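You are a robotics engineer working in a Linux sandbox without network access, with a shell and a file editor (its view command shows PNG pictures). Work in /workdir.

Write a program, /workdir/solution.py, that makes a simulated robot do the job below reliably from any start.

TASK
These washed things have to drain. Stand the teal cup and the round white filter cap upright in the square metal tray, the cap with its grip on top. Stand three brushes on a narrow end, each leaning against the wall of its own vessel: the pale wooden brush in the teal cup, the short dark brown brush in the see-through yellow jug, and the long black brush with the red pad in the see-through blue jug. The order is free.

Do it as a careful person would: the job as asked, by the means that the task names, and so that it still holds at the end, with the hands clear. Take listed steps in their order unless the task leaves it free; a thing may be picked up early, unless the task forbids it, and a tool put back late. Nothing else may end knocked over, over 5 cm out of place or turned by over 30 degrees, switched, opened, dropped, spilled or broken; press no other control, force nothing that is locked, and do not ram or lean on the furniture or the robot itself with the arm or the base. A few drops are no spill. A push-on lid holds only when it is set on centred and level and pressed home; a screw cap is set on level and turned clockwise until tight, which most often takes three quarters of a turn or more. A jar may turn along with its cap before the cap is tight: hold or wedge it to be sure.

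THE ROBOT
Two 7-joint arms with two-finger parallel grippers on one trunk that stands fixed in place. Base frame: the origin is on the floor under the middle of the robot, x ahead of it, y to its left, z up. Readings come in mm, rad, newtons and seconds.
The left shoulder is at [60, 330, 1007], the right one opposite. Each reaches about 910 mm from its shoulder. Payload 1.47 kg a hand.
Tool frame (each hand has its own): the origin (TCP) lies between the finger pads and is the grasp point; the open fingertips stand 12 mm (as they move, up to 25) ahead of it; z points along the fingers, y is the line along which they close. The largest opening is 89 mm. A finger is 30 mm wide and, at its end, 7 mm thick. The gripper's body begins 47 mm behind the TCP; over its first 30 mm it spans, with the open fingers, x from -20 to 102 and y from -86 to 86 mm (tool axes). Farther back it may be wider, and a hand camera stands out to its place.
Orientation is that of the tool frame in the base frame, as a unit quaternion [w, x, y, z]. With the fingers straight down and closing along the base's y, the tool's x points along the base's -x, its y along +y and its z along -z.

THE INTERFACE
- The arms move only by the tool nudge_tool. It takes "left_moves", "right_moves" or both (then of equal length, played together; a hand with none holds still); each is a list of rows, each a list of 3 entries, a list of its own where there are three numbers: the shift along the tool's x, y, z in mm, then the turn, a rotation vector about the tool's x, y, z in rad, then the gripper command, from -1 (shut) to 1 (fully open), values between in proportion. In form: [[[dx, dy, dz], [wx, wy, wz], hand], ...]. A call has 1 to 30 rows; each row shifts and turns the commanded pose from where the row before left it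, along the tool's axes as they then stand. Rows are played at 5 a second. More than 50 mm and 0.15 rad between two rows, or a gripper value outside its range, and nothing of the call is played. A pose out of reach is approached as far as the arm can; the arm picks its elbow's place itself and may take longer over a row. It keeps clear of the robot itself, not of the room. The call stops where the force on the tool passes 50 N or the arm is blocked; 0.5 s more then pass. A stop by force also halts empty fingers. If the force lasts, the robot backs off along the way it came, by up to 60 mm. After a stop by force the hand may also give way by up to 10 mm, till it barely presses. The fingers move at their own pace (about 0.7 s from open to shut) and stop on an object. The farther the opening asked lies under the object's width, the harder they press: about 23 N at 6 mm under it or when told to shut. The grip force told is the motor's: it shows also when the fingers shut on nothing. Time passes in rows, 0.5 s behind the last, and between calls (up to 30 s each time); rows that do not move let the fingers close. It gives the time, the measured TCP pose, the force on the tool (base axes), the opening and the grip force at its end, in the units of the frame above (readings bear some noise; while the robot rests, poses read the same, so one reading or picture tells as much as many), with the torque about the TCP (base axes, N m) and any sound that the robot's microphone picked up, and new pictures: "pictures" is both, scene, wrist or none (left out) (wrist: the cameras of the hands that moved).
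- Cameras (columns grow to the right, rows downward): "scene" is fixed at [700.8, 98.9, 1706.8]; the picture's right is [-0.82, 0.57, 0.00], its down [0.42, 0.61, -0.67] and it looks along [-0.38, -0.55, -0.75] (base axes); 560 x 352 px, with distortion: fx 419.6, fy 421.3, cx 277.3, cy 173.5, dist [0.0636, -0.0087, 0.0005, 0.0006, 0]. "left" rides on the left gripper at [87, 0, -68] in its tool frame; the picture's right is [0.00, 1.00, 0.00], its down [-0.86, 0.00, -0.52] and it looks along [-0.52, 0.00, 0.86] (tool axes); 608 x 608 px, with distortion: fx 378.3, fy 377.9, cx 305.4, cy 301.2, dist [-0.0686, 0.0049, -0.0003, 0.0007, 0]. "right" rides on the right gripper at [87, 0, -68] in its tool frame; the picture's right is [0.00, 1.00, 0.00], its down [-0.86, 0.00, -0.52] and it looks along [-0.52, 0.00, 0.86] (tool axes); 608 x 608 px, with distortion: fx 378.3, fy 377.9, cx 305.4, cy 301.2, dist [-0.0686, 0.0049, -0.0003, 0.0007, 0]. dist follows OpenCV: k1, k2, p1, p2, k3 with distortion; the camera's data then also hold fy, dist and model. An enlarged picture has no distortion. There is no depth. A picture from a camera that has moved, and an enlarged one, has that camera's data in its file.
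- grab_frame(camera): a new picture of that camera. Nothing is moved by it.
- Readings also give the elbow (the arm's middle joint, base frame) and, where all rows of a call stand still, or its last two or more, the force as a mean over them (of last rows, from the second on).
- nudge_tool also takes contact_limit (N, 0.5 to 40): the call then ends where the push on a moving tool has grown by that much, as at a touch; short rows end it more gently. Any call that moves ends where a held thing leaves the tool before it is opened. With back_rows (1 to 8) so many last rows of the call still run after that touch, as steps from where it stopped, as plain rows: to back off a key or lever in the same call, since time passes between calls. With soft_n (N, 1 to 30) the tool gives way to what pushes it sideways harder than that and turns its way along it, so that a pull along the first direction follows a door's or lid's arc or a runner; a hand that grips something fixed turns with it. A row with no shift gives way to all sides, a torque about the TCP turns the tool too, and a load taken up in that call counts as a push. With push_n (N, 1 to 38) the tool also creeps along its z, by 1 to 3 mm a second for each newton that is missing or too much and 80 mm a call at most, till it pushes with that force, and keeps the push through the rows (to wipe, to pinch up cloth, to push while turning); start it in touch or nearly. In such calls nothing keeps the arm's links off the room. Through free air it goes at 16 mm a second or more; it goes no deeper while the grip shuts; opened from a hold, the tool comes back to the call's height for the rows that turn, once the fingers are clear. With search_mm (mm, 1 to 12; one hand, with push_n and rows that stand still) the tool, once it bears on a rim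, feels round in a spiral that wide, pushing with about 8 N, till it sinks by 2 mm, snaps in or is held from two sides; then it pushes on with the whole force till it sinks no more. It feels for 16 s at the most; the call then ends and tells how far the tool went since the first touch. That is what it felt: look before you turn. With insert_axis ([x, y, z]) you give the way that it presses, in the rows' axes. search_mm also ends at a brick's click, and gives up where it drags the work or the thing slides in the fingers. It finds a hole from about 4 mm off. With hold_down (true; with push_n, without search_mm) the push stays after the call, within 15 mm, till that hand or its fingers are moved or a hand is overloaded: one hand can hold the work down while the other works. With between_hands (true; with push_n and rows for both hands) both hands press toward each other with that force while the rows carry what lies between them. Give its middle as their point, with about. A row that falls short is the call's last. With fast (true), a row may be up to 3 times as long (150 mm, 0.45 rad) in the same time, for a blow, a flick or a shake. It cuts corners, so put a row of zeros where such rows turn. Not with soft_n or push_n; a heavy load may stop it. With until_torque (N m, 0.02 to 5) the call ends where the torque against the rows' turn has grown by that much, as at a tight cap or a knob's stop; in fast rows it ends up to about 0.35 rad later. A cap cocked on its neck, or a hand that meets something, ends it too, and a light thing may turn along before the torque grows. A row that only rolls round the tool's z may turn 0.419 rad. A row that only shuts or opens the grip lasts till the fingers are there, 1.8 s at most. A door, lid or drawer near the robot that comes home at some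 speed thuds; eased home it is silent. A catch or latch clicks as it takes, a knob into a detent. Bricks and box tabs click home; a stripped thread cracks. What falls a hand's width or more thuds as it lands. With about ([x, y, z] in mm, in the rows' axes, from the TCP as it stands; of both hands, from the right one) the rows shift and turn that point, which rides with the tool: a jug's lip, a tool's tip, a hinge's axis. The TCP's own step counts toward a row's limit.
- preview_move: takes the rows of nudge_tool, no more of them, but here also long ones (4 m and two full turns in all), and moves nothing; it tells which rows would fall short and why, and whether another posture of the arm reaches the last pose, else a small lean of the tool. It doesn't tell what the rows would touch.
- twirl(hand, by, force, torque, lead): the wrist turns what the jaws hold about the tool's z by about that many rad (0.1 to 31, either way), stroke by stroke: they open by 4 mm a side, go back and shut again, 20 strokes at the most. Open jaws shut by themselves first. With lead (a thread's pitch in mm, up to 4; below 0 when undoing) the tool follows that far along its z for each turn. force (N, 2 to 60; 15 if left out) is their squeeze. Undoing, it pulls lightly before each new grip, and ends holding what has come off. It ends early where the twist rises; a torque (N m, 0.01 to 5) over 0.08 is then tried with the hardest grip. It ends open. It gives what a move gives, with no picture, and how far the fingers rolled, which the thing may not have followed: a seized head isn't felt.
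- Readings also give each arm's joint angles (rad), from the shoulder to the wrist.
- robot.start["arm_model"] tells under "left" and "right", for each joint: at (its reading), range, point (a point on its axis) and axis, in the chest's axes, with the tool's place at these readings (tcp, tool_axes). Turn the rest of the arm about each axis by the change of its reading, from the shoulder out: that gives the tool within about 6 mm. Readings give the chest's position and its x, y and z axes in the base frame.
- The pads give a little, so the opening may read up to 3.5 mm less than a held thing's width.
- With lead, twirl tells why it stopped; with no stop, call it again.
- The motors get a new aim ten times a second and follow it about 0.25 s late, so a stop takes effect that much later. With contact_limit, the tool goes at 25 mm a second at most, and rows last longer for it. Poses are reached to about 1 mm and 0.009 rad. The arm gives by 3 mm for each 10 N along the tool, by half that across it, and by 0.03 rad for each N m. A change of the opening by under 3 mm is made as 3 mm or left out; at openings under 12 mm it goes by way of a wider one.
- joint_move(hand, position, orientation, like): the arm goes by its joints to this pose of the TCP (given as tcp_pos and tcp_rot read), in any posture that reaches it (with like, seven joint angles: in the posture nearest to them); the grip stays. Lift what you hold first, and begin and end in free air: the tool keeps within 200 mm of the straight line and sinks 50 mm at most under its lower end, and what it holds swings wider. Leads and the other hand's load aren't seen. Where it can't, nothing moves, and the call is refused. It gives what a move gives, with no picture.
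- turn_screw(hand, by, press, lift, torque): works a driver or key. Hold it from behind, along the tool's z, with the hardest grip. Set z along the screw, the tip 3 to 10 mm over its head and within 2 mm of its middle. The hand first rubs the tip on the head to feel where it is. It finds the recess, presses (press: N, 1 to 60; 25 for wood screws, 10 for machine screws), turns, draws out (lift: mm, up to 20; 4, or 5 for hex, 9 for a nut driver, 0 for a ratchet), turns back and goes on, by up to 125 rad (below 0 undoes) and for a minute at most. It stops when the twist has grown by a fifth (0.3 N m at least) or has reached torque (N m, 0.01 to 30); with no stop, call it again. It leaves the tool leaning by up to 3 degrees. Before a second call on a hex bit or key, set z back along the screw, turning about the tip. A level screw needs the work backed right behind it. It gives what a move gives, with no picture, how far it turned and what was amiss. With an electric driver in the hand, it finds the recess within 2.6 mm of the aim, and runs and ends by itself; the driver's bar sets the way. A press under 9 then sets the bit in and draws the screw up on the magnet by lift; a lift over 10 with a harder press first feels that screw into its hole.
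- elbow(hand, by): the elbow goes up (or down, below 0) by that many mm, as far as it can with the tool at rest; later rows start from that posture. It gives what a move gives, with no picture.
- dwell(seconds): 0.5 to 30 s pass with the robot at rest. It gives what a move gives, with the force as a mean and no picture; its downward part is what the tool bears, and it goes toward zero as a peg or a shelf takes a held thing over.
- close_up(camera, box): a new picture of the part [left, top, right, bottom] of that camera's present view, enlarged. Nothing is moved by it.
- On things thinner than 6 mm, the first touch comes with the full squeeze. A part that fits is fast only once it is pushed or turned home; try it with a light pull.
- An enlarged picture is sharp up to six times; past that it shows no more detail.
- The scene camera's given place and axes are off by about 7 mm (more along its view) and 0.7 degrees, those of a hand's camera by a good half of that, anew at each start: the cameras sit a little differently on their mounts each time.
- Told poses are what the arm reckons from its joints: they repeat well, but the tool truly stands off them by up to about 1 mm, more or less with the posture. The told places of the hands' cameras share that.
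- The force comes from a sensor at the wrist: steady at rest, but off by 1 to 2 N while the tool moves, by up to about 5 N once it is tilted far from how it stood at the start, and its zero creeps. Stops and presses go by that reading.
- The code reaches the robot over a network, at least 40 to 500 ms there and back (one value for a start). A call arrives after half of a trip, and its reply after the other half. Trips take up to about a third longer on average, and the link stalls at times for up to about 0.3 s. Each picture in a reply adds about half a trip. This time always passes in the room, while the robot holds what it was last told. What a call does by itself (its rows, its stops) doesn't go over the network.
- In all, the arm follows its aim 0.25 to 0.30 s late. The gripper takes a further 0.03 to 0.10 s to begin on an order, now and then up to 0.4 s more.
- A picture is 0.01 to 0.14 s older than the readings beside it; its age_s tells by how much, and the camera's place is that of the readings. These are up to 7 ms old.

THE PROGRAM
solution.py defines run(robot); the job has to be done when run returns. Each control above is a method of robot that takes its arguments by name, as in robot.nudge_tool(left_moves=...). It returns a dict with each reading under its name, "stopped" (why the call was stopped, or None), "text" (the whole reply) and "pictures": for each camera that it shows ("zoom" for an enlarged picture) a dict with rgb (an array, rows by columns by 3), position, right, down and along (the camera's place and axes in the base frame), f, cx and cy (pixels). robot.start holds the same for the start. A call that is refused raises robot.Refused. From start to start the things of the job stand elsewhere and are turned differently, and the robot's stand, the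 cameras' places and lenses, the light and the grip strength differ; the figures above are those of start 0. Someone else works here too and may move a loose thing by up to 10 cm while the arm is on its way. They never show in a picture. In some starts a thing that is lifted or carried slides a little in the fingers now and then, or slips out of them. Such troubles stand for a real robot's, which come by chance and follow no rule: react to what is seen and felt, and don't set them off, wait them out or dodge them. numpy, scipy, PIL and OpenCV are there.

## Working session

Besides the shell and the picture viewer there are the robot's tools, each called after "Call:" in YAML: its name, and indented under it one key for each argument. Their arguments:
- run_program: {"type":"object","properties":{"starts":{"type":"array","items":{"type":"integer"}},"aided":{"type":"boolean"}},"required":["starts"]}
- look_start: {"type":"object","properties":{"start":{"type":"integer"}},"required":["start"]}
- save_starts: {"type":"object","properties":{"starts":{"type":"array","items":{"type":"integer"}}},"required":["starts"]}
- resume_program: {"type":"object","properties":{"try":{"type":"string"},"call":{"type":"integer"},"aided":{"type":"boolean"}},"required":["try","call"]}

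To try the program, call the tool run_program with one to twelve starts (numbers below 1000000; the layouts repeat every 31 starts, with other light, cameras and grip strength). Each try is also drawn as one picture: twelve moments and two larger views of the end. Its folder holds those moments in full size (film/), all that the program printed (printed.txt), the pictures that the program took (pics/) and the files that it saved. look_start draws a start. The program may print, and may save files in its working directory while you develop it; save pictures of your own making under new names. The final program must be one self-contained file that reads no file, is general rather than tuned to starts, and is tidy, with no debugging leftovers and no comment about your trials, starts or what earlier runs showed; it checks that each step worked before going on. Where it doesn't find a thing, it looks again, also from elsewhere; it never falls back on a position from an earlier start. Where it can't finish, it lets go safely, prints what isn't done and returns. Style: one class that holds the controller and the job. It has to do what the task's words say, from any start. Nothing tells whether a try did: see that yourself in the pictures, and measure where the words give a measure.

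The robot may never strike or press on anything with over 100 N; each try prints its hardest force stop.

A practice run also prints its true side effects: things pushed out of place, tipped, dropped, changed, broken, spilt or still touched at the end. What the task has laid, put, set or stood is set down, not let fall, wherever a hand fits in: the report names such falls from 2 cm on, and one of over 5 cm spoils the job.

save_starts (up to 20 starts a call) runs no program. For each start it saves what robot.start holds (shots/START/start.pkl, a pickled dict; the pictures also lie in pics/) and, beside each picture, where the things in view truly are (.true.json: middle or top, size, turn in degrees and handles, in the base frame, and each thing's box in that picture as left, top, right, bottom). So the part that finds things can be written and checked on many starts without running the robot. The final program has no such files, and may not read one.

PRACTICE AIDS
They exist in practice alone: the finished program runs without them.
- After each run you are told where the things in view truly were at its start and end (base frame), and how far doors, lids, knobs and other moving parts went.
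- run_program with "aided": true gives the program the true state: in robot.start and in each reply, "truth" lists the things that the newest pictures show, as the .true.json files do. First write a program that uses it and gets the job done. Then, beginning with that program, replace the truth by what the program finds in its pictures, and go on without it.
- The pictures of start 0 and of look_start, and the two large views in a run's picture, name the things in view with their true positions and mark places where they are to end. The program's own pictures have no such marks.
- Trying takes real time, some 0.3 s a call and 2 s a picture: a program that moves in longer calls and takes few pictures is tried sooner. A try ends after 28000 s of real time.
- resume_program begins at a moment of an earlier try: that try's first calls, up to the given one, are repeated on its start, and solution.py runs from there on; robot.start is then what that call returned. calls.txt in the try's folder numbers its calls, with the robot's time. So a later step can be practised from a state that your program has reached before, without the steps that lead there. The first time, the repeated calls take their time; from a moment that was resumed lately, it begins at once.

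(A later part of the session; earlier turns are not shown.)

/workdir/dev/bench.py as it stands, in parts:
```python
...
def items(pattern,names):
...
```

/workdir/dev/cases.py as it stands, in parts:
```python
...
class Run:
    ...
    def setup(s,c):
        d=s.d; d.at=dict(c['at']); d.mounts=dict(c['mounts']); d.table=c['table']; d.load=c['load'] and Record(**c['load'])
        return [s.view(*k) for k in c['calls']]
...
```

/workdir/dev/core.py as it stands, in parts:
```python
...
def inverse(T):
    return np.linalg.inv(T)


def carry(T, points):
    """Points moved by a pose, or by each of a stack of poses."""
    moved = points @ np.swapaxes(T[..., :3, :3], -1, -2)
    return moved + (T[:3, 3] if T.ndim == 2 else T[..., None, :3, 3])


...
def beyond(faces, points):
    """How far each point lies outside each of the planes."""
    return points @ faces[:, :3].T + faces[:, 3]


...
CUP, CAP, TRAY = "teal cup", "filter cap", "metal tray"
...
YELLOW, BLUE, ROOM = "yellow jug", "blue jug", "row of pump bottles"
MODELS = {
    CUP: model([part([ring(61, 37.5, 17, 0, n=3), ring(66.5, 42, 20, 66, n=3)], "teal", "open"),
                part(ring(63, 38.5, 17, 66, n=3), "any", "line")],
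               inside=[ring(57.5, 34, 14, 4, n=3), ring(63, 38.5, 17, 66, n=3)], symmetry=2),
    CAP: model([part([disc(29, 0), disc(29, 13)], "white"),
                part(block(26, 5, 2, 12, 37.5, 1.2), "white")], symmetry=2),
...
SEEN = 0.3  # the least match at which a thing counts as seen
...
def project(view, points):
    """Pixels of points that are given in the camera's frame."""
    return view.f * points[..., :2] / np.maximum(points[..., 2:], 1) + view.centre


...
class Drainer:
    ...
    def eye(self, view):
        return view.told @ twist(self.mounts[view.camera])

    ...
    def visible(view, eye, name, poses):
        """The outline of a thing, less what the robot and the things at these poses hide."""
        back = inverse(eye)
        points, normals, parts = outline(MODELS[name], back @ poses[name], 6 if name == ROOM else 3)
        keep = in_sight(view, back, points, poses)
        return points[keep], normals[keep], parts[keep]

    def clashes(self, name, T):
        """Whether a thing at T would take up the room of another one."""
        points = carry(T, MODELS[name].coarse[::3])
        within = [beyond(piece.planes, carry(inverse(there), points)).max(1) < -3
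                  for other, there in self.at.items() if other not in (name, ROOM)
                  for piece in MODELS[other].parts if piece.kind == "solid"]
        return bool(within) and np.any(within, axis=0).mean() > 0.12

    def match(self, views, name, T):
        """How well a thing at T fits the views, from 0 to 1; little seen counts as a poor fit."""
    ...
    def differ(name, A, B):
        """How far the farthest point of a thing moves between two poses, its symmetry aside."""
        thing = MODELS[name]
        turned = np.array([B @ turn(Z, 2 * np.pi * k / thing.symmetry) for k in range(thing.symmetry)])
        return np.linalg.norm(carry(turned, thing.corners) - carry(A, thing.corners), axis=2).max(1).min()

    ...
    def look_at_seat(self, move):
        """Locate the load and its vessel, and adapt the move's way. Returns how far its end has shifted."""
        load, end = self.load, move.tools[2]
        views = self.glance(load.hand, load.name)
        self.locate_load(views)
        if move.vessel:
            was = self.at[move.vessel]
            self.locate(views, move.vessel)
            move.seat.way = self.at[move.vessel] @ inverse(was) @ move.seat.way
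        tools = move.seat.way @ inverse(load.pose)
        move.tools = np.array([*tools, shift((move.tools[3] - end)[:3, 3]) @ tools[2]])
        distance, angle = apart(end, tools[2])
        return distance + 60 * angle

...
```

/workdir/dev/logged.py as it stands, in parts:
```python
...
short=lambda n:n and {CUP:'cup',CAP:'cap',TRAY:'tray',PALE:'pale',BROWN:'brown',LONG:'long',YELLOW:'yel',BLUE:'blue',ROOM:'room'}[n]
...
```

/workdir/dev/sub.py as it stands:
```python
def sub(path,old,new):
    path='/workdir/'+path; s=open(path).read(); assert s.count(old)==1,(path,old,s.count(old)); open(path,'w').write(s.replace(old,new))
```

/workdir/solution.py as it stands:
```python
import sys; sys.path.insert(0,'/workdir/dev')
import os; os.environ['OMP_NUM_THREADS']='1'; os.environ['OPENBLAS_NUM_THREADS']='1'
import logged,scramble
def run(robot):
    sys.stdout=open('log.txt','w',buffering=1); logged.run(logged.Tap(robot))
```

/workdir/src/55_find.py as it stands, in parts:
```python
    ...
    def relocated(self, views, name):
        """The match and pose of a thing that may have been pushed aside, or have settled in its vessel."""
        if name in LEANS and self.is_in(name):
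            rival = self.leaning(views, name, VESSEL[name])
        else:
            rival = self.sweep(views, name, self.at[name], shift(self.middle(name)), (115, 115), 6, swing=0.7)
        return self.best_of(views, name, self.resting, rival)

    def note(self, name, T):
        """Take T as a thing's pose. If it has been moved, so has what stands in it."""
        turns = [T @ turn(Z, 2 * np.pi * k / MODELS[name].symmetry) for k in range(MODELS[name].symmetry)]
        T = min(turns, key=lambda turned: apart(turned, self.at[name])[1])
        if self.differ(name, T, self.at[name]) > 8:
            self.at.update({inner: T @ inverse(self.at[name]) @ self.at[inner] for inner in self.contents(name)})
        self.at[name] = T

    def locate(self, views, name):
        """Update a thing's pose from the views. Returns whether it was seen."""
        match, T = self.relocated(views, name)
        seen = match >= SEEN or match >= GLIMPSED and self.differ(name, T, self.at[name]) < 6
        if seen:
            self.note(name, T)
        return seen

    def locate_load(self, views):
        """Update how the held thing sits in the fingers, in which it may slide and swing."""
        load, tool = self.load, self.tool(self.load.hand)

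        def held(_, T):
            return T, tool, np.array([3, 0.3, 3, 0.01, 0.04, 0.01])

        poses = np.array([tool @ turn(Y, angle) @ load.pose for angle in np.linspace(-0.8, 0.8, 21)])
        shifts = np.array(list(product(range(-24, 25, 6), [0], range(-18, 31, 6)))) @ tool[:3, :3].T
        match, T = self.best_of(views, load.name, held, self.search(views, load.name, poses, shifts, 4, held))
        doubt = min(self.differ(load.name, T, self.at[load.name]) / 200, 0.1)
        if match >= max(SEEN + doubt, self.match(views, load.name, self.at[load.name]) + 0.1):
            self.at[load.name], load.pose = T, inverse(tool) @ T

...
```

Call:
run_program:
  starts: [1131,1130]
  aided: true

```text
start 1131: the program ran to its end; ended at 450 s after 210 calls; force stops 0; side effects: catch jug tipped; catch jug was pushed out of place; picture: runs/025_start1131/film.png
truly, at the start (base frame, mm): clothes brush middle [409.0, 412.0, 914.0], turned 141.0 degrees; catch jug middle [530.0, 636.0, 961.0], turned 149.0 degrees; suede brush middle [368.0, 595.0, 924.0], turned 8.0 degrees; measuring jug middle [290.0, 782.0, 953.0], turned 176.0 degrees; steam water cup middle [488.0, 489.0, 936.0], turned 51.0 degrees; steel tray middle [730.0, 421.0, 926.0], turned 145.0 degrees; pump filter middle [601.0, 239.0, 922.0], turned 30.0 degrees; collar brush middle [562.0, 326.0, 924.0], turned 51.0 degrees
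truly, at the end (base frame, mm): clothes brush middle [471.0, 541.0, 925.0], turned -152.0 degrees; catch jug middle [532.0, 599.0, 942.0], turned 120.0 degrees; suede brush middle [314.0, 780.0, 955.0], turned 176.0 degrees; measuring jug middle [290.0, 782.0, 953.0], turned 176.0 degrees; steam water cup middle [715.0, 419.0, 940.0], turned -80.0 degrees; steel tray middle [730.0, 421.0, 926.0], turned 145.0 degrees; pump filter middle [808.0, 438.0, 926.0], turned 26.0 degrees; collar brush middle [730.0, 422.0, 970.0], turned -170.0 degrees; label printer middle [569.0, -457.0, 953.0], turned -129.0 degrees
truly, parts that move: label printer tape lid turns from 0 (shut) to 100 (open) degrees: -0 at the start, -0 to -0 on the way, -0 at the end; label printer word dial turns from 0 (shut) to 180 (open) degrees: 0 at the start, 0 to 0 on the way, 0 at the end; label printer switch turns from -7 (shut) to 7 (open) degrees: -7 at the start, -7 to -7 on the way, -7 at the end; dial turns from 0 (shut) to 355 (open) degrees: 0 at the start, 0 to 0 on the way, 0 at the end; detergent pump slides from 0 (shut) to 18 (open) mm: -0 at the start, -0 to -0 on the way, -0 at the end; softener pump slides from 0 (shut) to 18 (open) mm: -0 at the start, -0 to -0 on the way, -0 at the end; water distiller head turns from 0 (shut) to 100 (open) degrees: -0 at the start, -0 to -0 on the way, -0 at the end; water distiller switch turns from -7 (shut) to 7 (open) degrees: -7 at the start, -7 to -7 on the way, -7 at the end

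start 1130: the program ran to its end; ended at 682 s after 325 calls; force stops 0; side effects: none; picture: runs/025_start1130/film.png
truly, at the start (base frame, mm): clothes brush middle [555.0, -12.0, 909.0], turned 93.0 degrees; catch jug middle [822.0, 10.0, 956.0], turned 3.0 degrees; suede brush middle [670.0, 101.0, 920.0], turned -49.0 degrees; measuring jug middle [724.0, 300.0, 949.0], turned 39.0 degrees; steam water cup middle [666.0, -19.0, 932.0], turned 3.0 degrees; steel tray middle [794.0, -193.0, 921.0], turned 3.0 degrees; pump filter middle [645.0, -268.0, 918.0], turned -71.0 degrees; collar brush middle [538.0, -232.0, 920.0], turned 102.0 degrees
truly, at the end (base frame, mm): clothes brush middle [774.0, -10.0, 1024.0], turned -147.0 degrees; catch jug middle [820.0, 8.0, 956.0], turned 1.0 degrees; suede brush middle [714.0, 291.0, 951.0], turned -157.0 degrees; measuring jug middle [724.0, 300.0, 949.0], turned 39.0 degrees; steam water cup middle [796.0, -176.0, 936.0], turned -43.0 degrees; steel tray middle [794.0, -193.0, 921.0], turned 3.0 degrees; pump filter middle [741.0, -251.0, 922.0], turned 3.0 degrees; collar brush middle [808.0, -165.0, 965.0], turned 47.0 degrees; denim patch middle [326.0, -593.0, 900.0], its own corners [[264.0, -672.0, 900.0], [400.0, -654.0, 901.0], [387.0, -517.0, 900.0], [251.0, -535.0, 902.0]], 100% lying open
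truly, parts that move: water distiller head turns from 0 (shut) to 100 (open) degrees: -0 at the start, -0 to -0 on the way, -0 at the end; water distiller switch turns from -7 (shut) to 7 (open) degrees: -7 at the start, -7 to -7 on the way, -7 at the end; top second findings cabinet drawer slides from 0 (shut) to 125 (open) mm: 0 at the start, 0 to 0 on the way, 0 at the end; top left findings cabinet drawer slides from 0 (shut) to 125 (open) mm: 0 at the start, 0 to 0 on the way, 0 at the end; toggle bin turns from 0 (shut) to 42 (open) degrees: -0 at the start, -0 to -0 on the way, -0 at the end; dial turns from 0 (shut) to 355 (open) degrees: 0 at the start, 0 to 0 on the way, 0 at the end; detergent pump slides from 0 (shut) to 18 (open) mm: -0 at the start, -0 to -0 on the way, -0 at the end; softener pump slides from 0 (shut) to 18 (open) mm: -0 at the start, -0 to -0 on the way, -0 at the end
```

```bash
cd /workdir && cp dev/final_v2.py solution.py; sed -n '/PLAN long/,$p' runs/025_start1131/log.txt | cut -c1-150; echo ======; cut -c1-130 runs/025_start1130/log.txt | grep -v "grip " | sed -n 1,150p
```

```text
#149 PLAN long left ->blue cost 1.5 tilt 103 of long
#152    see long ls m0.64 mv1.1 e(1,-0,0)
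#156    see long ls m0.58 mv0.7 e(1,-0,0)
#157    grip 0 -> 45.5 28.0N
#158   take True
#161    see long ls m0.75 rival0.59@32 mv9.1 e(0,-0,1) tilt 104/104
#161    load long prior m0.49 e(-0,-4,8) tilt 102/104 APPLIED e(0,-0,1) tilt 104/104
#161    see blue ls m0.32 mv170.8 e(51,117,1)
#161    seat shift 206.1 w43.8
#161   replan NONE
#161   replan left ->None cost 4.4 tilt 1
#164    see long ls m0.49 rival0.59@6 mv23.8 e(1,0,1) tilt 7/10
#164    load long prior m0.19 e(-2,-2,9) tilt 0/10 APPLIED e(1,0,1) tilt 7/10
#164    seat shift 13.9 w42.3
#164   replan left ->None cost 5.3 tilt 9
#167    see long ls m0.58 mv6.4 e(1,0,0) tilt 2/3
#167    load long prior m0.51 e(1,-1,1) tilt 0/3 
#167    seat shift 0.0 w42.3
#171    see long ls m0.53 mv6.1 e(1,1,0)
#171    load long prior m0.40 e(1,0,-3) APPLIED e(1,1,0)
#171    seat shift 2.7 w42.3
#174    grip 68 -> 67.2 0.1N touch=True dz8.3
#175  inspect long
#182    see long sll m0.35 mv8.5 e(1,1,-11) tilt 0/11
#182   put long NOT DONE
#185    see long sss m0.28 rival0.37@29 mv4.1 e(4,3,-11) tilt 0/11
#185    see blue sss m0.12 rival0.29@75 mv6.9 e(49,154,20) tilt 0/87
#185 PLAN None NONE of long
#185  inspect tray cup cap pale
#192    see tray sll m0.80 mv0.1 e(1,-1,0)
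#192    see cup sll m0.66 mv0.3 e(-0,0,1)
#192    see cap sll m0.42 mv0.3 e(1,-1,1)
#192    see pale sll m0.58 mv1.3 e(0,-1,3) tilt 76/75
#192  inspect yel brown
#198    see yel sll m0.56 mv0.2 e(-2,1,1)
#198    see brown sll m0.53 mv0.7 e(-0,2,1) tilt 74/72
#198  inspect blue
#204    see blue sll m0.45 mv86.7 e(53,203,20) tilt 0/87
#204  inspect long
#210    see long sll m0.36 mv1.8 e(1,1,-11) tilt 0/11
#210 PLAN None NONE of long
Not done: the long black brush does not stand in the blue jug.
#210 END pale est L14b F3 G1 true L15b F1 G1
#210 END brown est L16b F0 G1 true L18b F1 G-1
#210 END long est out true L79b F27 G-157
end clock 449.6 cpu 107
======
#16 counter found
#47 survey table 899.6 room moved 8 0.02 room cupe(-0,1,1) traye(2,-1,1) palee(-1,-0,1) browne(-1,1,1) longe(-0,1,1) yele(-1,1,1) 
#47 PLAN cup right ->tray cost 7.5 tilt 30 of cup cap brown long
#50    see cup rs m0.70 mv1.1 e(1,0,1)
#54    see cup rs m0.68 mv0.3 e(1,0,1)
#56   take True
#59    see cup rs m0.75 mv2.0 e(-0,-1,1)
#59    load cup prior m0.63 e(0,-1,-0) APPLIED e(-0,-1,1)
#59    see tray rs m0.80 mv1.8 e(1,0,1)
#59    seat shift 2.5 w3.0
#63    see cup rs m0.72 mv1.0 e(0,-0,2)
#63    load cup prior m0.70 e(0,-1,2) 
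#63    see tray rs m0.79 mv0.2 e(1,0,1)
#63    seat shift 0.1 w3.0
#67  inspect tray cup
#75    see tray srr m0.76 mv0.5 e(1,0,1)
#75    see cup srr m0.69 mv2.0 e(0,0,1)
#75   put cup done
#78 PLAN cap right ->tray cost 1.7 tilt 20 of cap pale brown long
#81    see cap rs m0.75 mv1.5 e(-0,-2,0)
#85    see cap rs m0.57 mv0.9 e(-0,-1,0)
#87   take True
#90    see cap rs m0.59 mv0.6 e(1,-0,1)
#90    load cap prior m0.58 e(1,-0,0) 
#90    see tray rs m0.74 mv1.9 e(2,1,1)
#90    seat shift 2.3 w9.9
#94    see cap rs m0.46 mv2.1 e(-1,-0,1)
#94    load cap prior m0.36 e(1,-0,1) 
#94    see tray rs m0.77 mv1.3 e(1,1,1)
#94    seat shift 1.1 w9.9
#98  inspect tray cap
#107    see tray srr m0.75 mv1.3 e(0,0,1)
#107    see cap srr m0.67 mv2.0 e(-0,0,0)
#107   put cap done
#110 PLAN pale right ->cup cost 0.9 tilt 51 of pale brown long
#113    see pale rs m0.61 mv1.3 e(0,0,1)
#117    see pale rs m0.57 mv1.2 e(0,-1,1)
#119   take True
#122    see pale rs m0.40 rival0.23@63 mv0.6 e(-1,-1,-1) tilt 76/76
#122    load pale prior m0.40 e(-1,-0,-0) tilt 76/76 
#122    see cup rs m0.58 mv1.0 e(-0,0,1)
#122    seat shift 1.2 w36.1
#126    see pale rs m0.39 rival0.19@26 mv0.4 e(-1,0,-1) tilt 76/76
#126    load pale prior m0.39 e(-1,0,-1) tilt 76/76 
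#126    see cup rs m0.58 mv1.1 e(-0,0,1)
#126    seat shift 1.0 w36.1
#130  inspect cup pale
#139    see cup srr m0.65 mv3.3 e(-0,1,1)
#139    see pale srr m0.61 mv3.6 e(-1,-1,1) tilt 77/76
#139   put pale done
#142 PLAN brown left ->yel cost 1.8 tilt 30 of brown long
#145    see brown ls m0.57 mv81.5 e(0,0,1)
#145  inspect brown
#153    see brown sll m0.63 mv0.3 e(0,0,1)
#153   take False
#156 PLAN long right ->blue cost 1.0 tilt 77 of brown long
#159    see long rs m0.53 mv0.2 e(0,1,1)
#163    see long rs m0.50 mv0.7 e(-0,1,1)
#165    STOP right stopped in row 4 (right hand): the held thing left the tool; the commanded pose is now the measured one [0.3, 0
#167  RECOVER long
#177    fallen long 0.55 e(0,0,1)
#177   DROPPED at call 165 [555.  -11.5  53.5]
#177   take False
#180 PLAN long right ->blue cost 1.0 tilt 77 of brown long
#183    see long rs m0.51 mv1.5 e(-0,0,1)
#187    see long rs m0.48 mv0.3 e(-0,-0,1)
#189   take True
#192    see long rs m0.49 mv6.1 e(-1,0,0) tilt 78/79
#192    load long prior m0.35 e(-2,-0,3) tilt 77/79 APPLIED e(-1,0,0) tilt 78/79
#192    see blue rs m0.43 mv0.3 e(1,1,1)
#192    seat shift 4.7 w44.1
#196    see long rs m0.43 mv0.7 e(-1,0,0) tilt 77/78
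#196    load long prior m0.41 e(-1,0,0) tilt 77/78 
#196    see blue rs m0.35 mv0.8 e(2,1,1)
#196    seat shift 0.7 w44.1
#200  inspect blue long
#209    see blue sll m0.37 mv2.9 e(-0,1,1)
#209    see long sll m0.45 mv71.2 e(3,2,0) tilt 89/90
#209   put long NOT DONE
#212 PLAN long right ->blue cost 0.7 tilt 88 of brown long
#215    see long rs m0.46 rival0.44@61 mv7.4 e(2,1,-0) tilt 90/90
#219    see long rs m0.47 mv2.2 e(1,1,0) tilt 90/90
#221   take True
#224    see long rs m0.50 mv1.2 e(1,1,1) tilt 77/103
#224    load long prior m0.47 e(2,1,1) tilt 77/103 
#224    see blue rs m0.40 mv2.7 e(2,1,1)
#224    seat shift 3.1 w44.8
#228    see long rs m0.45 mv1.4 e(1,1,1) tilt 77/103
#228    load long prior m0.43 e(2,2,1) tilt 77/103 
#228    see blue rs m0.43 mv2.0 e(0,0,1)
#228    seat shift 2.0 w44.8
#232  inspect blue long
#240    see blue sll m0.39 mv4.7 e(2,2,1)
#240    see long sll m0.45 mv4.3 e(2,1,-0) tilt 76/104
#240   put long done
#243 PLAN brown left ->None cost 4.0 tilt 25 of brown
#246    see brown ls m0.62 mv0.2 e(0,0,1)
#250    see brown ls m0.50 mv0.5 e(-0,0,1)
#252   take True
#255    see brown ls m0.44 mv1.1 e(-2,1,0)
#255    load brown prior m0.42 e(-1,1,1) 
#255    seat shift 0.5 w36.1
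#259    see brown ls m0.44 mv1.0 e(-1,1,0)
#259    load brown prior m0.43 e(-0,1,1) 
#259    seat shift 0.0 w36.1
#263  inspect brown
#270    see brown sll m0.62 mv0.9 e(-1,0,1)
#270   put brown NOT DONE
#273 PLAN brown left ->yel cost 2.6 tilt 40 of brown
#276    see brown ls m0.63 mv0.4 e(-1,0,1)
#280    see brown ls m0.55 mv0.4 e(-1,0,1)
#282   take True
#285    see brown ls m0.47 rival0.45@7 mv1.7 e(0,1,0) tilt 76/75
#285    load brown prior m0.45 e(-0,0,1) tilt 75/75 
#285    see yel ls m0.49 mv1.7 e(-2,1,1)
#285    seat shift 2.5 w36.1
#289    see brown ls m0.51 rival0.49@7 mv1.8 e(0,1,0) tilt 76/75
#289    load brown prior m0.48 e(-0,-0,1) tilt 75/75 
#289    see yel ls m0.44 mv2.1 e(-2,-1,1)
#289    seat shift 2.1 w36.1
#293  inspect yel brown
#301    see yel sll m0.51 mv3.7 e(-1,2,1)
#301    see brown sll m0.56 mv4.2 e(0,0,1) tilt 73/71
#301   put brown done
#304 PLAN None NONE of
#304  inspect tray cup cap pale
#311    see tray srr m0.75 mv0.2 e(1,0,1)
#311    see cup srr m0.65 mv0.1 e(-0,1,1)
#311    see cap srr m0.68 mv0.1 e(-0,0,0)
#311    see pale srr m0.61 mv1.8 e(-1,-1,2) tilt 77/76
#311  inspect yel brown
#318    see yel sll m0.52 mv0.1 e(-1,2,1)
#318    see brown sll m0.57 mv0.8 e(-0,-0,1) tilt 73/71
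#318  inspect blue long
#325    see blue sll m0.40 mv0.4 e(2,2,1)
#325    see long sll m0.48 mv0.3 e(2,1,-0) tilt 76/104
#325 PLAN None NONE of
#325 END pale est L13b F1 G1 true L14b F-0 G0
#325 END brown est L17b F1 G1 true L19b F1 G2
#325 END long est L14b F-0 G-3 true L14k F1 G-22
end clock 681.7 cpu 160
```

```bash
cd /workdir && cat dev/cases.py; cat dev/vstat.py; ls runs/*/cases.pkl | wc -l; ls runs/*/cases.pkl | cut -d/ -f2 | tr '\n' ' '
```

```text
from dbg import *
from logged import unpack,short,Logged
def load_all(path):
    f=open(path,'rb'); out=[]
    while True:
        try: out.append(pickle.load(f))
        except EOFError: return out
class Run:
    def __init__(s,folder):
        s.folder=folder if '/' in folder else '/workdir/runs/'+folder; s.calls=load_all(s.folder+'/calls.pkl'); s.cases=load_all(s.folder+'/cases.pkl')
        s.d=Drainer(Record(start=unpack(s.calls[0])))
    def reply(s,n): return s.calls[n][2] if n else s.calls[0]
    def view(s,n,camera):
        o=unpack(s.reply(n)); p=o['pictures']; st=next(r for r in map(s.reply,range(n,-1,-1)) if r and 'clock' in r); st={k:v for k,v in st.items() if k not in('pictures','truth')}
        v=mkv(s.d,dict(state=st,picture=p.get('zoom') or p[camera],camera=camera)); v.call=n; return v
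    def setup(s,c):
        d=s.d; d.at=dict(c['at']); d.mounts=dict(c['mounts']); d.table=c['table']; d.load=c['load'] and Record(**c['load'])
        return [s.view(*k) for k in c['calls']]
    def case(s,n,name): return next(c for c in s.cases if c['n']==n and short(c['name'])==name)
def crop(d,v,name,T,size=400,plain=False,pad=1.25):
    m=carry(inverse(d.eye(v))@T,MODELS[name].middle); c=project(v,m); r=v.f*MODELS[name].radius*pad/m[2]; z=size/2/r
    im=cv2.warpAffine((255*(v.rgb[:,:,::-1]/255.)**.7).astype('u1'),np.array([[z,0,size/2-z*c[0]],[0,z,size/2-z*c[1]]]),(size,size),flags=cv2.INTER_CUBIC)
    if not plain:
        P,N,I=d.visible(v,d.eye(v),name,{**d.at,name:T})
        if len(P)>5:
            o,l,sc=edge_offsets(v,MODELS[name],P,N,I,3); g=l*np.exp(-.5*(o/(1+sc))**2)
            for p,k in zip((project(v,P)-c)*z+size/2,g): cv2.circle(im,np.round(p*8).astype(int),10,(0,255,0) if k>.3 else (0,0,255),-1,cv2.LINE_AA,3)
    cv2.putText(im,f'{v.call}{v.camera[0]}',(4,16),0,.5,(255,255,0),1); return im
if __name__=='__main__':
    ims=[]
    for a in sys.argv[1:]:
        f,n,name=a.split(':'); R=Run(f); c=R.case(int(n),name); V=R.setup(c)
        ims+=[crop(R.d,v,c['name'],c['result'][1],330) for v in V]
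    mont(ims,'/workdir/viz/a.png',4,330)
from cases import *
from collections import defaultdict
S=defaultdict(list)
for f in sorted(glob.glob('/workdir/runs/0[12]*/cases.pkl')):
    if f.split('/')[3][:3]<'015': continue
    prev={}
    for c in load_all(f):
        n=c['name']
        if n in(YELLOW,BLUE,CUP,TRAY) and c['load'] and c['load']['name']!=n and n in c['truth']:
            G=tpose(c['truth'][n]); k=2 if c['n']-prev.get(n,-99)==4 else 1; prev[n]=c['n']
            e=lambda T:(inverse(G)@T)[:2,3]
            if k==1: S[short(n),0].append(e(c['at'][n]))
            S[short(n),k].append(e(c['result'][1]))
for k in sorted(S): m=np.median(S[k],0); print(k,len(S[k]),m,np.percentile(np.linalg.norm(S[k]-m,axis=1),[50,90,100]))
58
013_start12 013_start13 013_start14 013_start17 013_start18 013_start24 013_start25 013_start5 014_start17 014_start18 014_start25 014_start5 015_start100 015_start101 015_start102 015_start103 015_start104 015_start105 015_start106 015_start107 015_start108 015_start109 017_start200 017_start203 017_start205 017_start206 017_start207 017_start208 017_start209 017_start210 017_start211 017_start212 017_start214 018_start201 018_start202 018_start204 018_start213 018_start215 018_start216 019_start201 019_start202 019_start213 019_start215 019_start222 019_start223 019_start224 019_start225 020_start201 020_start213 020_start222 020_start225 020_start227 020_start229 022_start1010 022_start1016 022_start1028 025_start1130 025_start1131 
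```

```bash
cd /workdir && python - <<'E'
import re,glob,numpy as np
from collections import defaultdict
R=defaultdict(list); M=[]; low=defaultdict(list)
for f in sorted(glob.glob('runs/0[12]*/log.txt')):
    if f[5:8]<'015': continue
    for l in open(f):
        m=re.match(r'#(\d+)\s+see (\w+) (\w+) m([\d.]+)(?: rival([\d.]+)@(\d+))? mv([\d.]+) ?(?:e\((.*?)\))?(.*)',l)
        if not m: continue
        n,name,v,ma,rv,rd,mv,e,rest=m.groups(); e=np.linalg.norm([float(x) for x in e.split(',')]) if e else -1
        kind='glance' if len(v)==2 else 'far' if v=='sss' else 'near'
        if rv and int(rd)>25: R[name,kind].append(float(rv))
        if float(mv)>15: M.append((name,kind,float(ma),float(mv),round(e),f[5:-8],n,rest.strip()))
        else: low[name,kind].append(float(ma))
for k in sorted(R): print('rival',k,len(R[k]),np.round(sorted(R[k])[-4:],2))
for k in sorted(low): print('stay',k,len(low[k]),np.round(np.percentile(low[k],[0,5,25,50]),2))
for m in sorted(M):
    if m[0] in('blue','yel','tray','cup') or m[4]>8: print(*m)
E
```

```text
rival ('blue', 'far') 2 [0.25 0.29]
rival ('blue', 'glance') 3 [0.3  0.4  0.43]
rival ('brown', 'far') 9 [0.09 0.09 0.09 0.1 ]
rival ('brown', 'glance') 16 [0.57 0.6  0.61 0.63]
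rival ('brown', 'near') 4 [0.26 0.27 0.27 0.3 ]
rival ('cap', 'far') 22 [0.04 0.04 0.05 0.21]
rival ('cap', 'glance') 1 [0.29]
rival ('cup', 'far') 4 [0.15 0.25 0.25 0.43]
rival ('cup', 'glance') 7 [0.23 0.31 0.34 0.47]
rival ('cup', 'near') 12 [0.32 0.33 0.33 0.33]
rival ('long', 'far') 34 [0.2  0.2  0.21 0.37]
rival ('long', 'glance') 8 [0.34 0.36 0.44 0.59]
rival ('long', 'near') 18 [0.49 0.5  0.5  0.5 ]
rival ('pale', 'far') 31 [0.21 0.21 0.21 0.21]
rival ('pale', 'glance') 10 [0.37 0.42 0.43 0.52]
rival ('pale', 'near') 2 [0.29 0.62]
rival ('yel', 'glance') 4 [0.39 0.51 0.54 0.58]
stay ('blue', 'far') 13 [0.12 0.25 0.36 0.39]
stay ('blue', 'glance') 95 [0.31 0.39 0.44 0.47]
stay ('blue', 'near') 92 [0.37 0.43 0.46 0.48]
stay ('brown', 'far') 15 [0. 0. 0. 0.]
stay ('brown', 'glance') 255 [0.13 0.24 0.41 0.53]
stay ('brown', 'near') 102 [0.2  0.36 0.49 0.53]
stay ('cap', 'far') 28 [0. 0. 0. 0.]
stay ('cap', 'glance') 180 [0.22 0.35 0.47 0.57]
stay ('cap', 'near') 87 [0.36 0.47 0.55 0.6 ]
stay ('cup', 'far') 4 [0. 0. 0. 0.]
stay ('cup', 'glance') 287 [0.   0.49 0.62 0.7 ]
stay ('cup', 'near') 157 [0.05 0.29 0.66 0.69]
stay ('long', 'far') 50 [0. 0. 0. 0.]
stay ('long', 'glance') 208 [0.02 0.28 0.37 0.46]
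stay ('long', 'near') 94 [0.09 0.36 0.44 0.46]
stay ('pale', 'far') 32 [0. 0. 0. 0.]
stay ('pale', 'glance') 227 [0.2  0.38 0.49 0.58]
stay ('pale', 'near') 94 [0.13 0.48 0.55 0.59]
stay ('tray', 'glance') 173 [0.69 0.71 0.74 0.76]
stay ('tray', 'near') 132 [0.71 0.74 0.77 0.79]
stay ('yel', 'far') 4 [0.51 0.53 0.61 0.64]
stay ('yel', 'glance') 86 [0.37 0.44 0.49 0.52]
stay ('yel', 'near') 87 [0.48 0.51 0.54 0.55]
blue glance 0.32 170.8 128 025_start1131 161 
blue near 0.45 86.7 211 025_start1131 204 tilt 0/87
brown glance 0.31 15.7 15 022_start1028 140 tilt 79/75
brown glance 0.38 32.3 25 019_start225 397 tilt 121/90
brown near 0.34 28.5 19 019_start225 357 tilt 137/90
brown near 0.34 32.8 15 019_start225 319 tilt 140/90
brown near 0.35 30.9 17 019_start225 463 tilt 140/90
brown near 0.37 29.3 19 019_start201 240 tilt 135/90
brown near 0.4 41.4 11 019_start213 303 tilt 137/76
brown near 0.41 39.9 12 019_start201 313 tilt 147/76
brown near 0.45 31.0 18 019_start213 241 tilt 136/90
brown near 0.48 43.8 14 019_start201 260 tilt 140/90
brown near 0.5 35.4 13 019_start201 293 tilt 145/90
brown near 0.57 44.1 14 019_start213 282 tilt 132/90
brown near 0.57 46.5 15 019_start213 261 tilt 137/90
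cap far 0.31 116.9 111 017_start212 83 
cap far 0.4 117.1 111 017_start212 46 
cap glance 0.3 29.6 17 018_start215 83 
cap glance 0.32 30.1 17 018_start215 68 
cup far 0.48 31.0 11 018_start215 332 tilt 107/43
cup far 0.49 43.7 16 018_start215 374 tilt 96/43
cup far 0.5 43.8 19 018_start215 318 tilt 96/43
cup far 0.5 45.6 14 018_start215 346 tilt 96/43
cup far 0.5 46.7 18 018_start215 360 tilt 85/43
cup far 0.51 56.5 32 018_start215 264 tilt 69/43
cup far 0.51 59.1 28 018_start215 204 tilt 77/43
cup far 0.51 68.3 65 020_start227 114 
cup far 0.52 43.8 16 018_start215 402 tilt 95/43
cup far 0.52 56.2 31 018_start215 224 tilt 68/43
cup far 0.52 56.6 31 018_start215 284 tilt 68/43
cup far 0.52 56.6 31 018_start215 304 tilt 68/43
cup far 0.52 71.2 66 020_start227 90 
cup far 0.53 45.1 16 018_start215 388 tilt 96/43
cup far 0.55 65.4 28 018_start215 244 tilt 70/43
cup far 0.58 61.7 25 018_start215 184 tilt 70/43
cup far 0.6 58.0 29 018_start215 164 tilt 69/43
cup glance 0.32 87.2 71 020_start227 103 tilt 0/14
cup glance 0.33 27.0 46 020_start227 123 
cup glance 0.33 41.8 14 019_start215 127 tilt 18/4
cup glance 0.33 68.8 69 020_start227 79 tilt 0/14
cup glance 0.39 36.9 38 019_start215 86 tilt 6/6
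cup glance 0.46 49.6 51 019_start215 100 tilt 6/6
cup glance 0.51 16.6 12 019_start215 68 tilt 15/6
cup glance 0.52 33.2 2 019_start215 131 tilt 14/14
cup glance 0.53 24.9 11 018_start215 398 tilt 93/43
cup glance 0.55 22.1 8 018_start215 314 tilt 93/43
cup glance 0.55 25.3 12 018_start215 370 tilt 93/43
cup glance 0.55 25.9 11 018_start215 356 tilt 93/43
cup glance 0.56 26.5 12 018_start215 342 tilt 93/43
cup glance 0.57 24.2 11 018_start215 384 tilt 92/43
cup glance 0.58 31.4 1 015_start103 96 
cup glance 0.66 100.6 1 018_start202 64 
cup glance 0.67 41.6 1 018_start201 110 
cup glance 0.68 57.6 2 015_start105 39 
cup glance 0.68 69.4 1 019_start202 64 
cup glance 0.71 64.6 5 017_start203 38 
cup glance 0.74 31.3 1 015_start100 37 
cup glance 0.81 30.9 1 017_start212 42 
cup near 0.34 89.6 48 020_start227 111 
cup near 0.35 34.9 39 019_start215 108 tilt 6/6
cup near 0.36 89.8 48 020_start227 87 
cup near 0.41 25.4 12 018_start215 381 tilt 91/43
cup near 0.41 25.8 13 018_start215 367 tilt 92/43
cup near 0.41 29.2 12 018_start215 339 tilt 91/43
cup near 0.42 25.1 13 018_start215 409 tilt 91/43
cup near 0.42 25.6 13 018_start215 353 tilt 92/43
cup near 0.43 24.6 12 018_start215 395 tilt 92/43
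cup near 0.73 20.3 3 019_start215 76 tilt 7/6
pale near 0.34 71.4 12 020_start222 300 tilt 98/89
pale near 0.34 97.3 15 020_start222 166 tilt 97/89
tray far 0.76 48.8 2 020_start227 148 
tray near 0.78 51.4 1 020_start227 154 
yel near 0.55 109.7 3 020_start225 212 
```

```bash
cd /workdir/dev && python cases.py 025_start1131:161:blue 025_start1131:204:blue 025_start1130:209:long
```

```text
(no output)
```

View /workdir/viz/a.png

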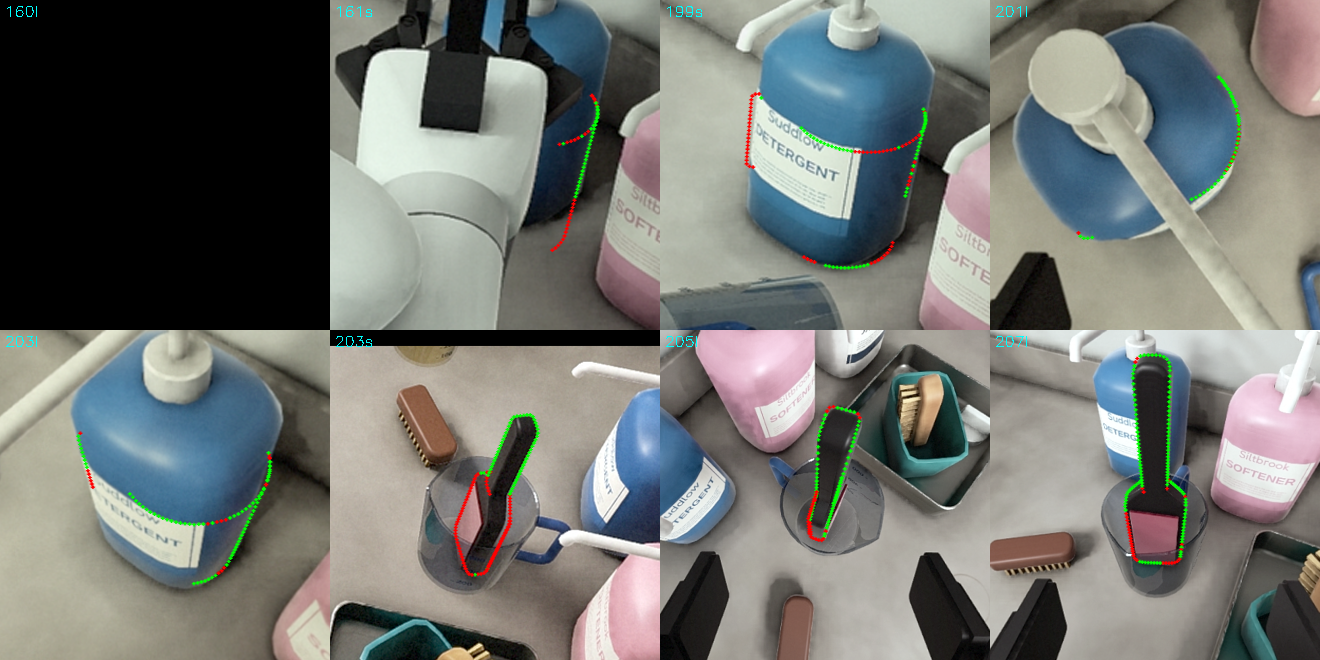

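```bash
cd /workdir/dev && cat > sstat.py <<'E'
from cases import *
out=[]
for f in sorted(glob.glob('/workdir/runs/0[12]*/cases.pkl')):
    name=f.split('/')[3]
    if name[:3]<'015': continue
    try: R=Run(name)
    except Exception as e: print(name,e); continue
    d=R.d
    for c in R.cases:
        n=c['name']; T=c['result'][1]; t=c['truth'].get(n)
        mv=d.differ(n,T,c['at'][n])
        if not t or (len(c['calls'])!=2 and mv<15): continue
        V=R.setup(c); cnt=sum(len(d.visible(v,d.eye(v),n,{**d.at,n:T})[0]) for v in V)
        e=np.linalg.norm(carry(T,MODELS[n].middle)-t['centre'])
        P=carry(inverse(d.at[ROOM])@T,MODELS[n].coarse)
        deep=min(beyond(p.planes,P).max(1).min() for p in MODELS[ROOM].parts if p.colour)
        kind='held' if c['load'] and c['load']['name']==n else 'vessel' if c['load'] else 'take' if len(V)==2 else 'other'
        out.append((short(n),kind,c['result'][0],cnt,mv,e,deep,name,c['n']))
pickle.dump(out,open('/workdir/viz/sstat.pkl','wb'))
E
time timeout 570 python sstat.py; python - <<'E'
import pickle,numpy as np
from collections import defaultdict
O=pickle.load(open('/workdir/viz/sstat.pkl','rb')); S=defaultdict(list)
for o in O:
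    if o[5]<8: S[o[0],o[1]].append(o)
for k in sorted(S): print(k,len(S[k]),'count',np.percentile([o[3] for o in S[k]],[0,5,25,50]).round(),'bottle gap',round(min(o[6] for o in S[k])),'true jumps',sorted((round(float(o[2]),2),o[3]) for o in S[k] if o[4]>15)[:4])
print('false',[(o[0],o[1],round(float(o[2]),2),o[3],round(o[5])) for o in O if o[5]>=14 and o[4]>15 and o[1]!='other'])
E
```

```text
015_start100 [Errno 2] No such file or directory: '/workdir/runs/015_start100/calls.pkl'
015_start102 [Errno 2] No such file or directory: '/workdir/runs/015_start102/calls.pkl'
015_start105 [Errno 2] No such file or directory: '/workdir/runs/015_start105/calls.pkl'
015_start106 [Errno 2] No such file or directory: '/workdir/runs/015_start106/calls.pkl'
('blue', 'vessel') 87 count [138. 149. 232. 266.] bottle gap 29 true jumps []
('brown', 'held') 95 count [41. 49. 64. 85.] bottle gap 155 true jumps []
('brown', 'other') 1 count [193. 193. 193. 193.] bottle gap 228 true jumps [(0.59, 193)]
('brown', 'take') 121 count [ 50.  62. 119. 143.] bottle gap 143 true jumps [(0.44, 131), (0.57, 168), (0.58, 151), (0.62, 158)]
('cap', 'held') 74 count [ 53.  77.  89. 100.] bottle gap 52 true jumps []
('cap', 'other') 4 count [202. 202. 202. 206.] bottle gap 280 true jumps [(0.75, 211), (0.76, 210), (0.8, 202), (0.8, 202)]
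('cap', 'take') 89 count [ 75.  76. 113. 135.] bottle gap 262 true jumps [(0.72, 101)]
('cup', 'held') 81 count [126. 136. 242. 274.] bottle gap 57 true jumps [(0.52, 133)]
('cup', 'other') 1 count [540. 540. 540. 540.] bottle gap 189 true jumps [(0.73, 540)]
('cup', 'take') 98 count [211. 267. 336. 404.] bottle gap 115 true jumps [(0.55, 272), (0.66, 379), (0.67, 312), (0.68, 360)]
('cup', 'vessel') 81 count [  0. 124. 213. 254.] bottle gap 60 true jumps [(0.58, 173)]
('long', 'held') 91 count [210. 236. 282. 322.] bottle gap 56 true jumps [(0.49, 388), (0.67, 354)]
('long', 'other') 10 count [354. 356. 362. 403.] bottle gap 43 true jumps [(0.38, 354), (0.43, 437), (0.44, 364), (0.45, 359)]
('long', 'take') 101 count [150. 176. 203. 261.] bottle gap 104 true jumps [(0.49, 299)]
('pale', 'held') 85 count [27. 39. 59. 83.] bottle gap 82 true jumps []
('pale', 'other') 2 count [108. 113. 131. 154.] bottle gap 120 true jumps [(0.53, 108), (0.62, 200)]
('pale', 'take') 130 count [ 53.  78. 110. 156.] bottle gap 182 true jumps [(0.46, 136), (0.54, 89), (0.66, 170), (0.68, 149)]
('tray', 'other') 2 count [743. 768. 866. 989.] bottle gap 66 true jumps [(0.76, 743), (0.78, 1235)]
('tray', 'vessel') 157 count [268. 369. 494. 540.] bottle gap 23 true jumps []
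('yel', 'other') 1 count [792. 792. 792. 792.] bottle gap 170 true jumps [(0.55, 792)]
('yel', 'vessel') 78 count [209. 241. 310. 364.] bottle gap 122 true jumps []
false [('cap', 'take', 0.32, 57, 17), ('cap', 'take', 0.3, 56, 17), ('cup', 'take', 0.39, 234, 38), ('cup', 'take', 0.46, 208, 51), ('cup', 'held', 0.33, 108, 14), ('brown', 'take', 0.38, 110, 25), ('cup', 'take', 0.33, 269, 69), ('cup', 'take', 0.32, 259, 71), ('cup', 'take', 0.33, 431, 45), ('brown', 'held', 0.31, 54, 15), ('blue', 'vessel', 0.32, 63, 128)]
real	2m26.668s
user	2m30.167s
sys	0m6.999s
```

```bash
cd /workdir && PYTHONPATH=dev python - <<'E'
from sub import sub
sub('src/40_see.py','''        """Whether a thing at T would take up the room of another one."""
''','''        """Whether a thing at T would take up the room of another one or of a pump bottle."""
''')
sub('src/40_see.py','''                  for other, there in self.at.items() if other not in (name, ROOM)
                  for piece in MODELS[other].parts if piece.kind == "solid"]
''','''                  for other, there in self.at.items() if other != name
                  for piece in MODELS[other].parts if piece.kind == "solid" and (piece.colour or other != ROOM)]
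''')
sub('src/55_find.py','''        doubt = min(self.differ(load.name, T, self.at[load.name]) / 200, 0.1)
        if match >= max(SEEN + doubt, self.match(views, load.name, self.at[load.name]) + 0.1):
''','''        if match >= max(self.proof(load.name, T), self.match(views, load.name, self.at[load.name]) + 0.1):
''')
sub('src/55_find.py','''    def locate_load(self, views):
''','''    def proof(self, name, T):
        """The match that T needs where the arm hides much: the farther from what is known, the better."""
        return SEEN + min(self.differ(name, T, self.at[name]) / 200, 0.1)

    def locate_load(self, views):
''')
sub('src/60_job.py','''            was = self.at[move.vessel]
            self.locate(views, move.vessel)
''','''            was, (match, T) = self.at[move.vessel], self.relocated(views, move.vessel)
            if match >= self.proof(move.vessel, T):
                self.note(move.vessel, T)
''')
E
bash dev/build.sh; cd dev; head -12 dbg.py; cat > hide.py <<'E'
"""Glances at vessels with the vessel masked out, as if hidden by the arm: the best false match."""
from cases import *
import core
part=int(sys.argv[1]); out=[]
for f in sorted(glob.glob('/workdir/runs/0[12]*/calls.pkl'))[::-1][part::2]:
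    name=f.split('/')[3]
    if name[:3]<'017': continue
    R=Run(name); d=R.d
    for c in R.cases:
        n=c['name']
        if n not in(BLUE,YELLOW,CUP) or not c['load'] or c['load']['name']==n: continue
        V=R.setup(c)
        for v in V:
            P=carry(inverse(d.eye(v))@d.at[n],MODELS[n].corners); P=P[P[:,2]>10]
            if len(P)>3:
                m=np.zeros_like(v.free); cv2.fillConvexPoly(m,cv2.convexHull(project(v,P).astype('i4')),1); v.free[cv2.dilate(m,np.ones((25,25)))>0]=0
        m,T=d.relocated(V,n); cnt=sum(len(d.visible(v,d.eye(v),n,{**d.at,n:T})[0]) for v in V)
        print(short(n),f'{m:.2f}',cnt,round(d.differ(n,T,d.at[n])),name,c['n'],flush=True)
E
export OMP_NUM_THREADS=1 OPENBLAS_NUM_THREADS=1; (timeout 560 python hide.py 0 > ../viz/h0.txt & timeout 560 python hide.py 1 > ../viz/h1.txt; wait); for n in blue yel cup; do cat ../viz/h[01].txt | grep -c ^$n; cat ../viz/h[01].txt | grep ^$n | sort -k2,2r | head -6; done; grep 1131 ../viz/h[01].txt
```

```text
import os; os.environ['OMP_NUM_THREADS']='1'; os.environ['OPENBLAS_NUM_THREADS']='1'
from truthworld import *
rooms=pickle.load(open('/workdir/dev/rooms.pkl','rb'))
np.set_printoptions(precision=2,suppress=True,linewidth=200)
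def parked(d):
    d.state=dict(d.state)
    for h in HANDS:
        g=frame(-Y,-Z,d.arms[h].shoulder*[1,1,0]+[270,0,d.table+330]); x,y,z,w=Rotation.from_matrix(g[:3,:3]).as_quat()
        d.state.update({h+'_tcp_pos':g[:3,3],h+'_tcp_rot':[w,x,y,z],h+'_joint angles':d.postures(h,g[None])[0][0]})
def mk(i):
    s=pickle.load(open(f'/workdir/shots/{i}/start.pkl','rb'))
    d=Drainer(Record(start=s)); d.at=truth_of(i); d.at[ROOM]=rooms[i]; d.table=d.at[TRAY][2,3]; parked(d); return d
64
blue 0.31 39 63 019_start201 199
blue 0.00 0 0 017_start203 180
blue 0.00 0 0 017_start203 184
blue 0.00 0 0 017_start206 173
blue 0.00 0 0 017_start206 177
blue 0.00 0 0 017_start208 182
56
yel 0.49 27 8 019_start215 230
yel 0.48 26 44 018_start215 144
yel 0.38 34 28 017_start208 151
yel 0.35 23 28 017_start203 149
yel 0.00 0 0 017_start203 153
yel 0.00 0 0 017_start206 142
58
cup 0.51 94 73 020_start213 180
cup 0.49 94 26 019_start225 230
cup 0.49 94 76 018_start213 160
cup 0.47 41 60 017_start203 122
cup 0.43 34 62 017_start206 111
cup 0.43 77 71 020_start225 161
../viz/h0.txt:cup 0.37 116 107 025_start1131 97
../viz/h0.txt:cup 0.36 111 106 025_start1131 101
../viz/h0.txt:yel 0.00 0 0 025_start1131 129
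../viz/h0.txt:yel 0.00 0 0 025_start1131 133
../viz/h0.txt:blue 0.00 0 0 025_start1131 161Traceback (most recent call last):
  File "/workdir/dev/hide.py", line 8, in <module>
    R=Run(name); d=R.d
  File "/workdir/dev/cases.py", line 10, in __init__
    s.folder=folder if '/' in folder else '/workdir/runs/'+folder; s.calls=load_all(s.folder+'/calls.pkl'); s.cases=load_all(s.folder+'/cases.pkl')
                                                                                                                    ~~~~~~~~^^^^^^^^^^^^^^^^^^^^^^^
  File "/workdir/dev/cases.py", line 4, in load_all
    f=open(path,'rb'); out=[]
FileNotFoundError: [Errno 2] No such file or directory: '/workdir/runs/017_start213/cases.pkl'
```

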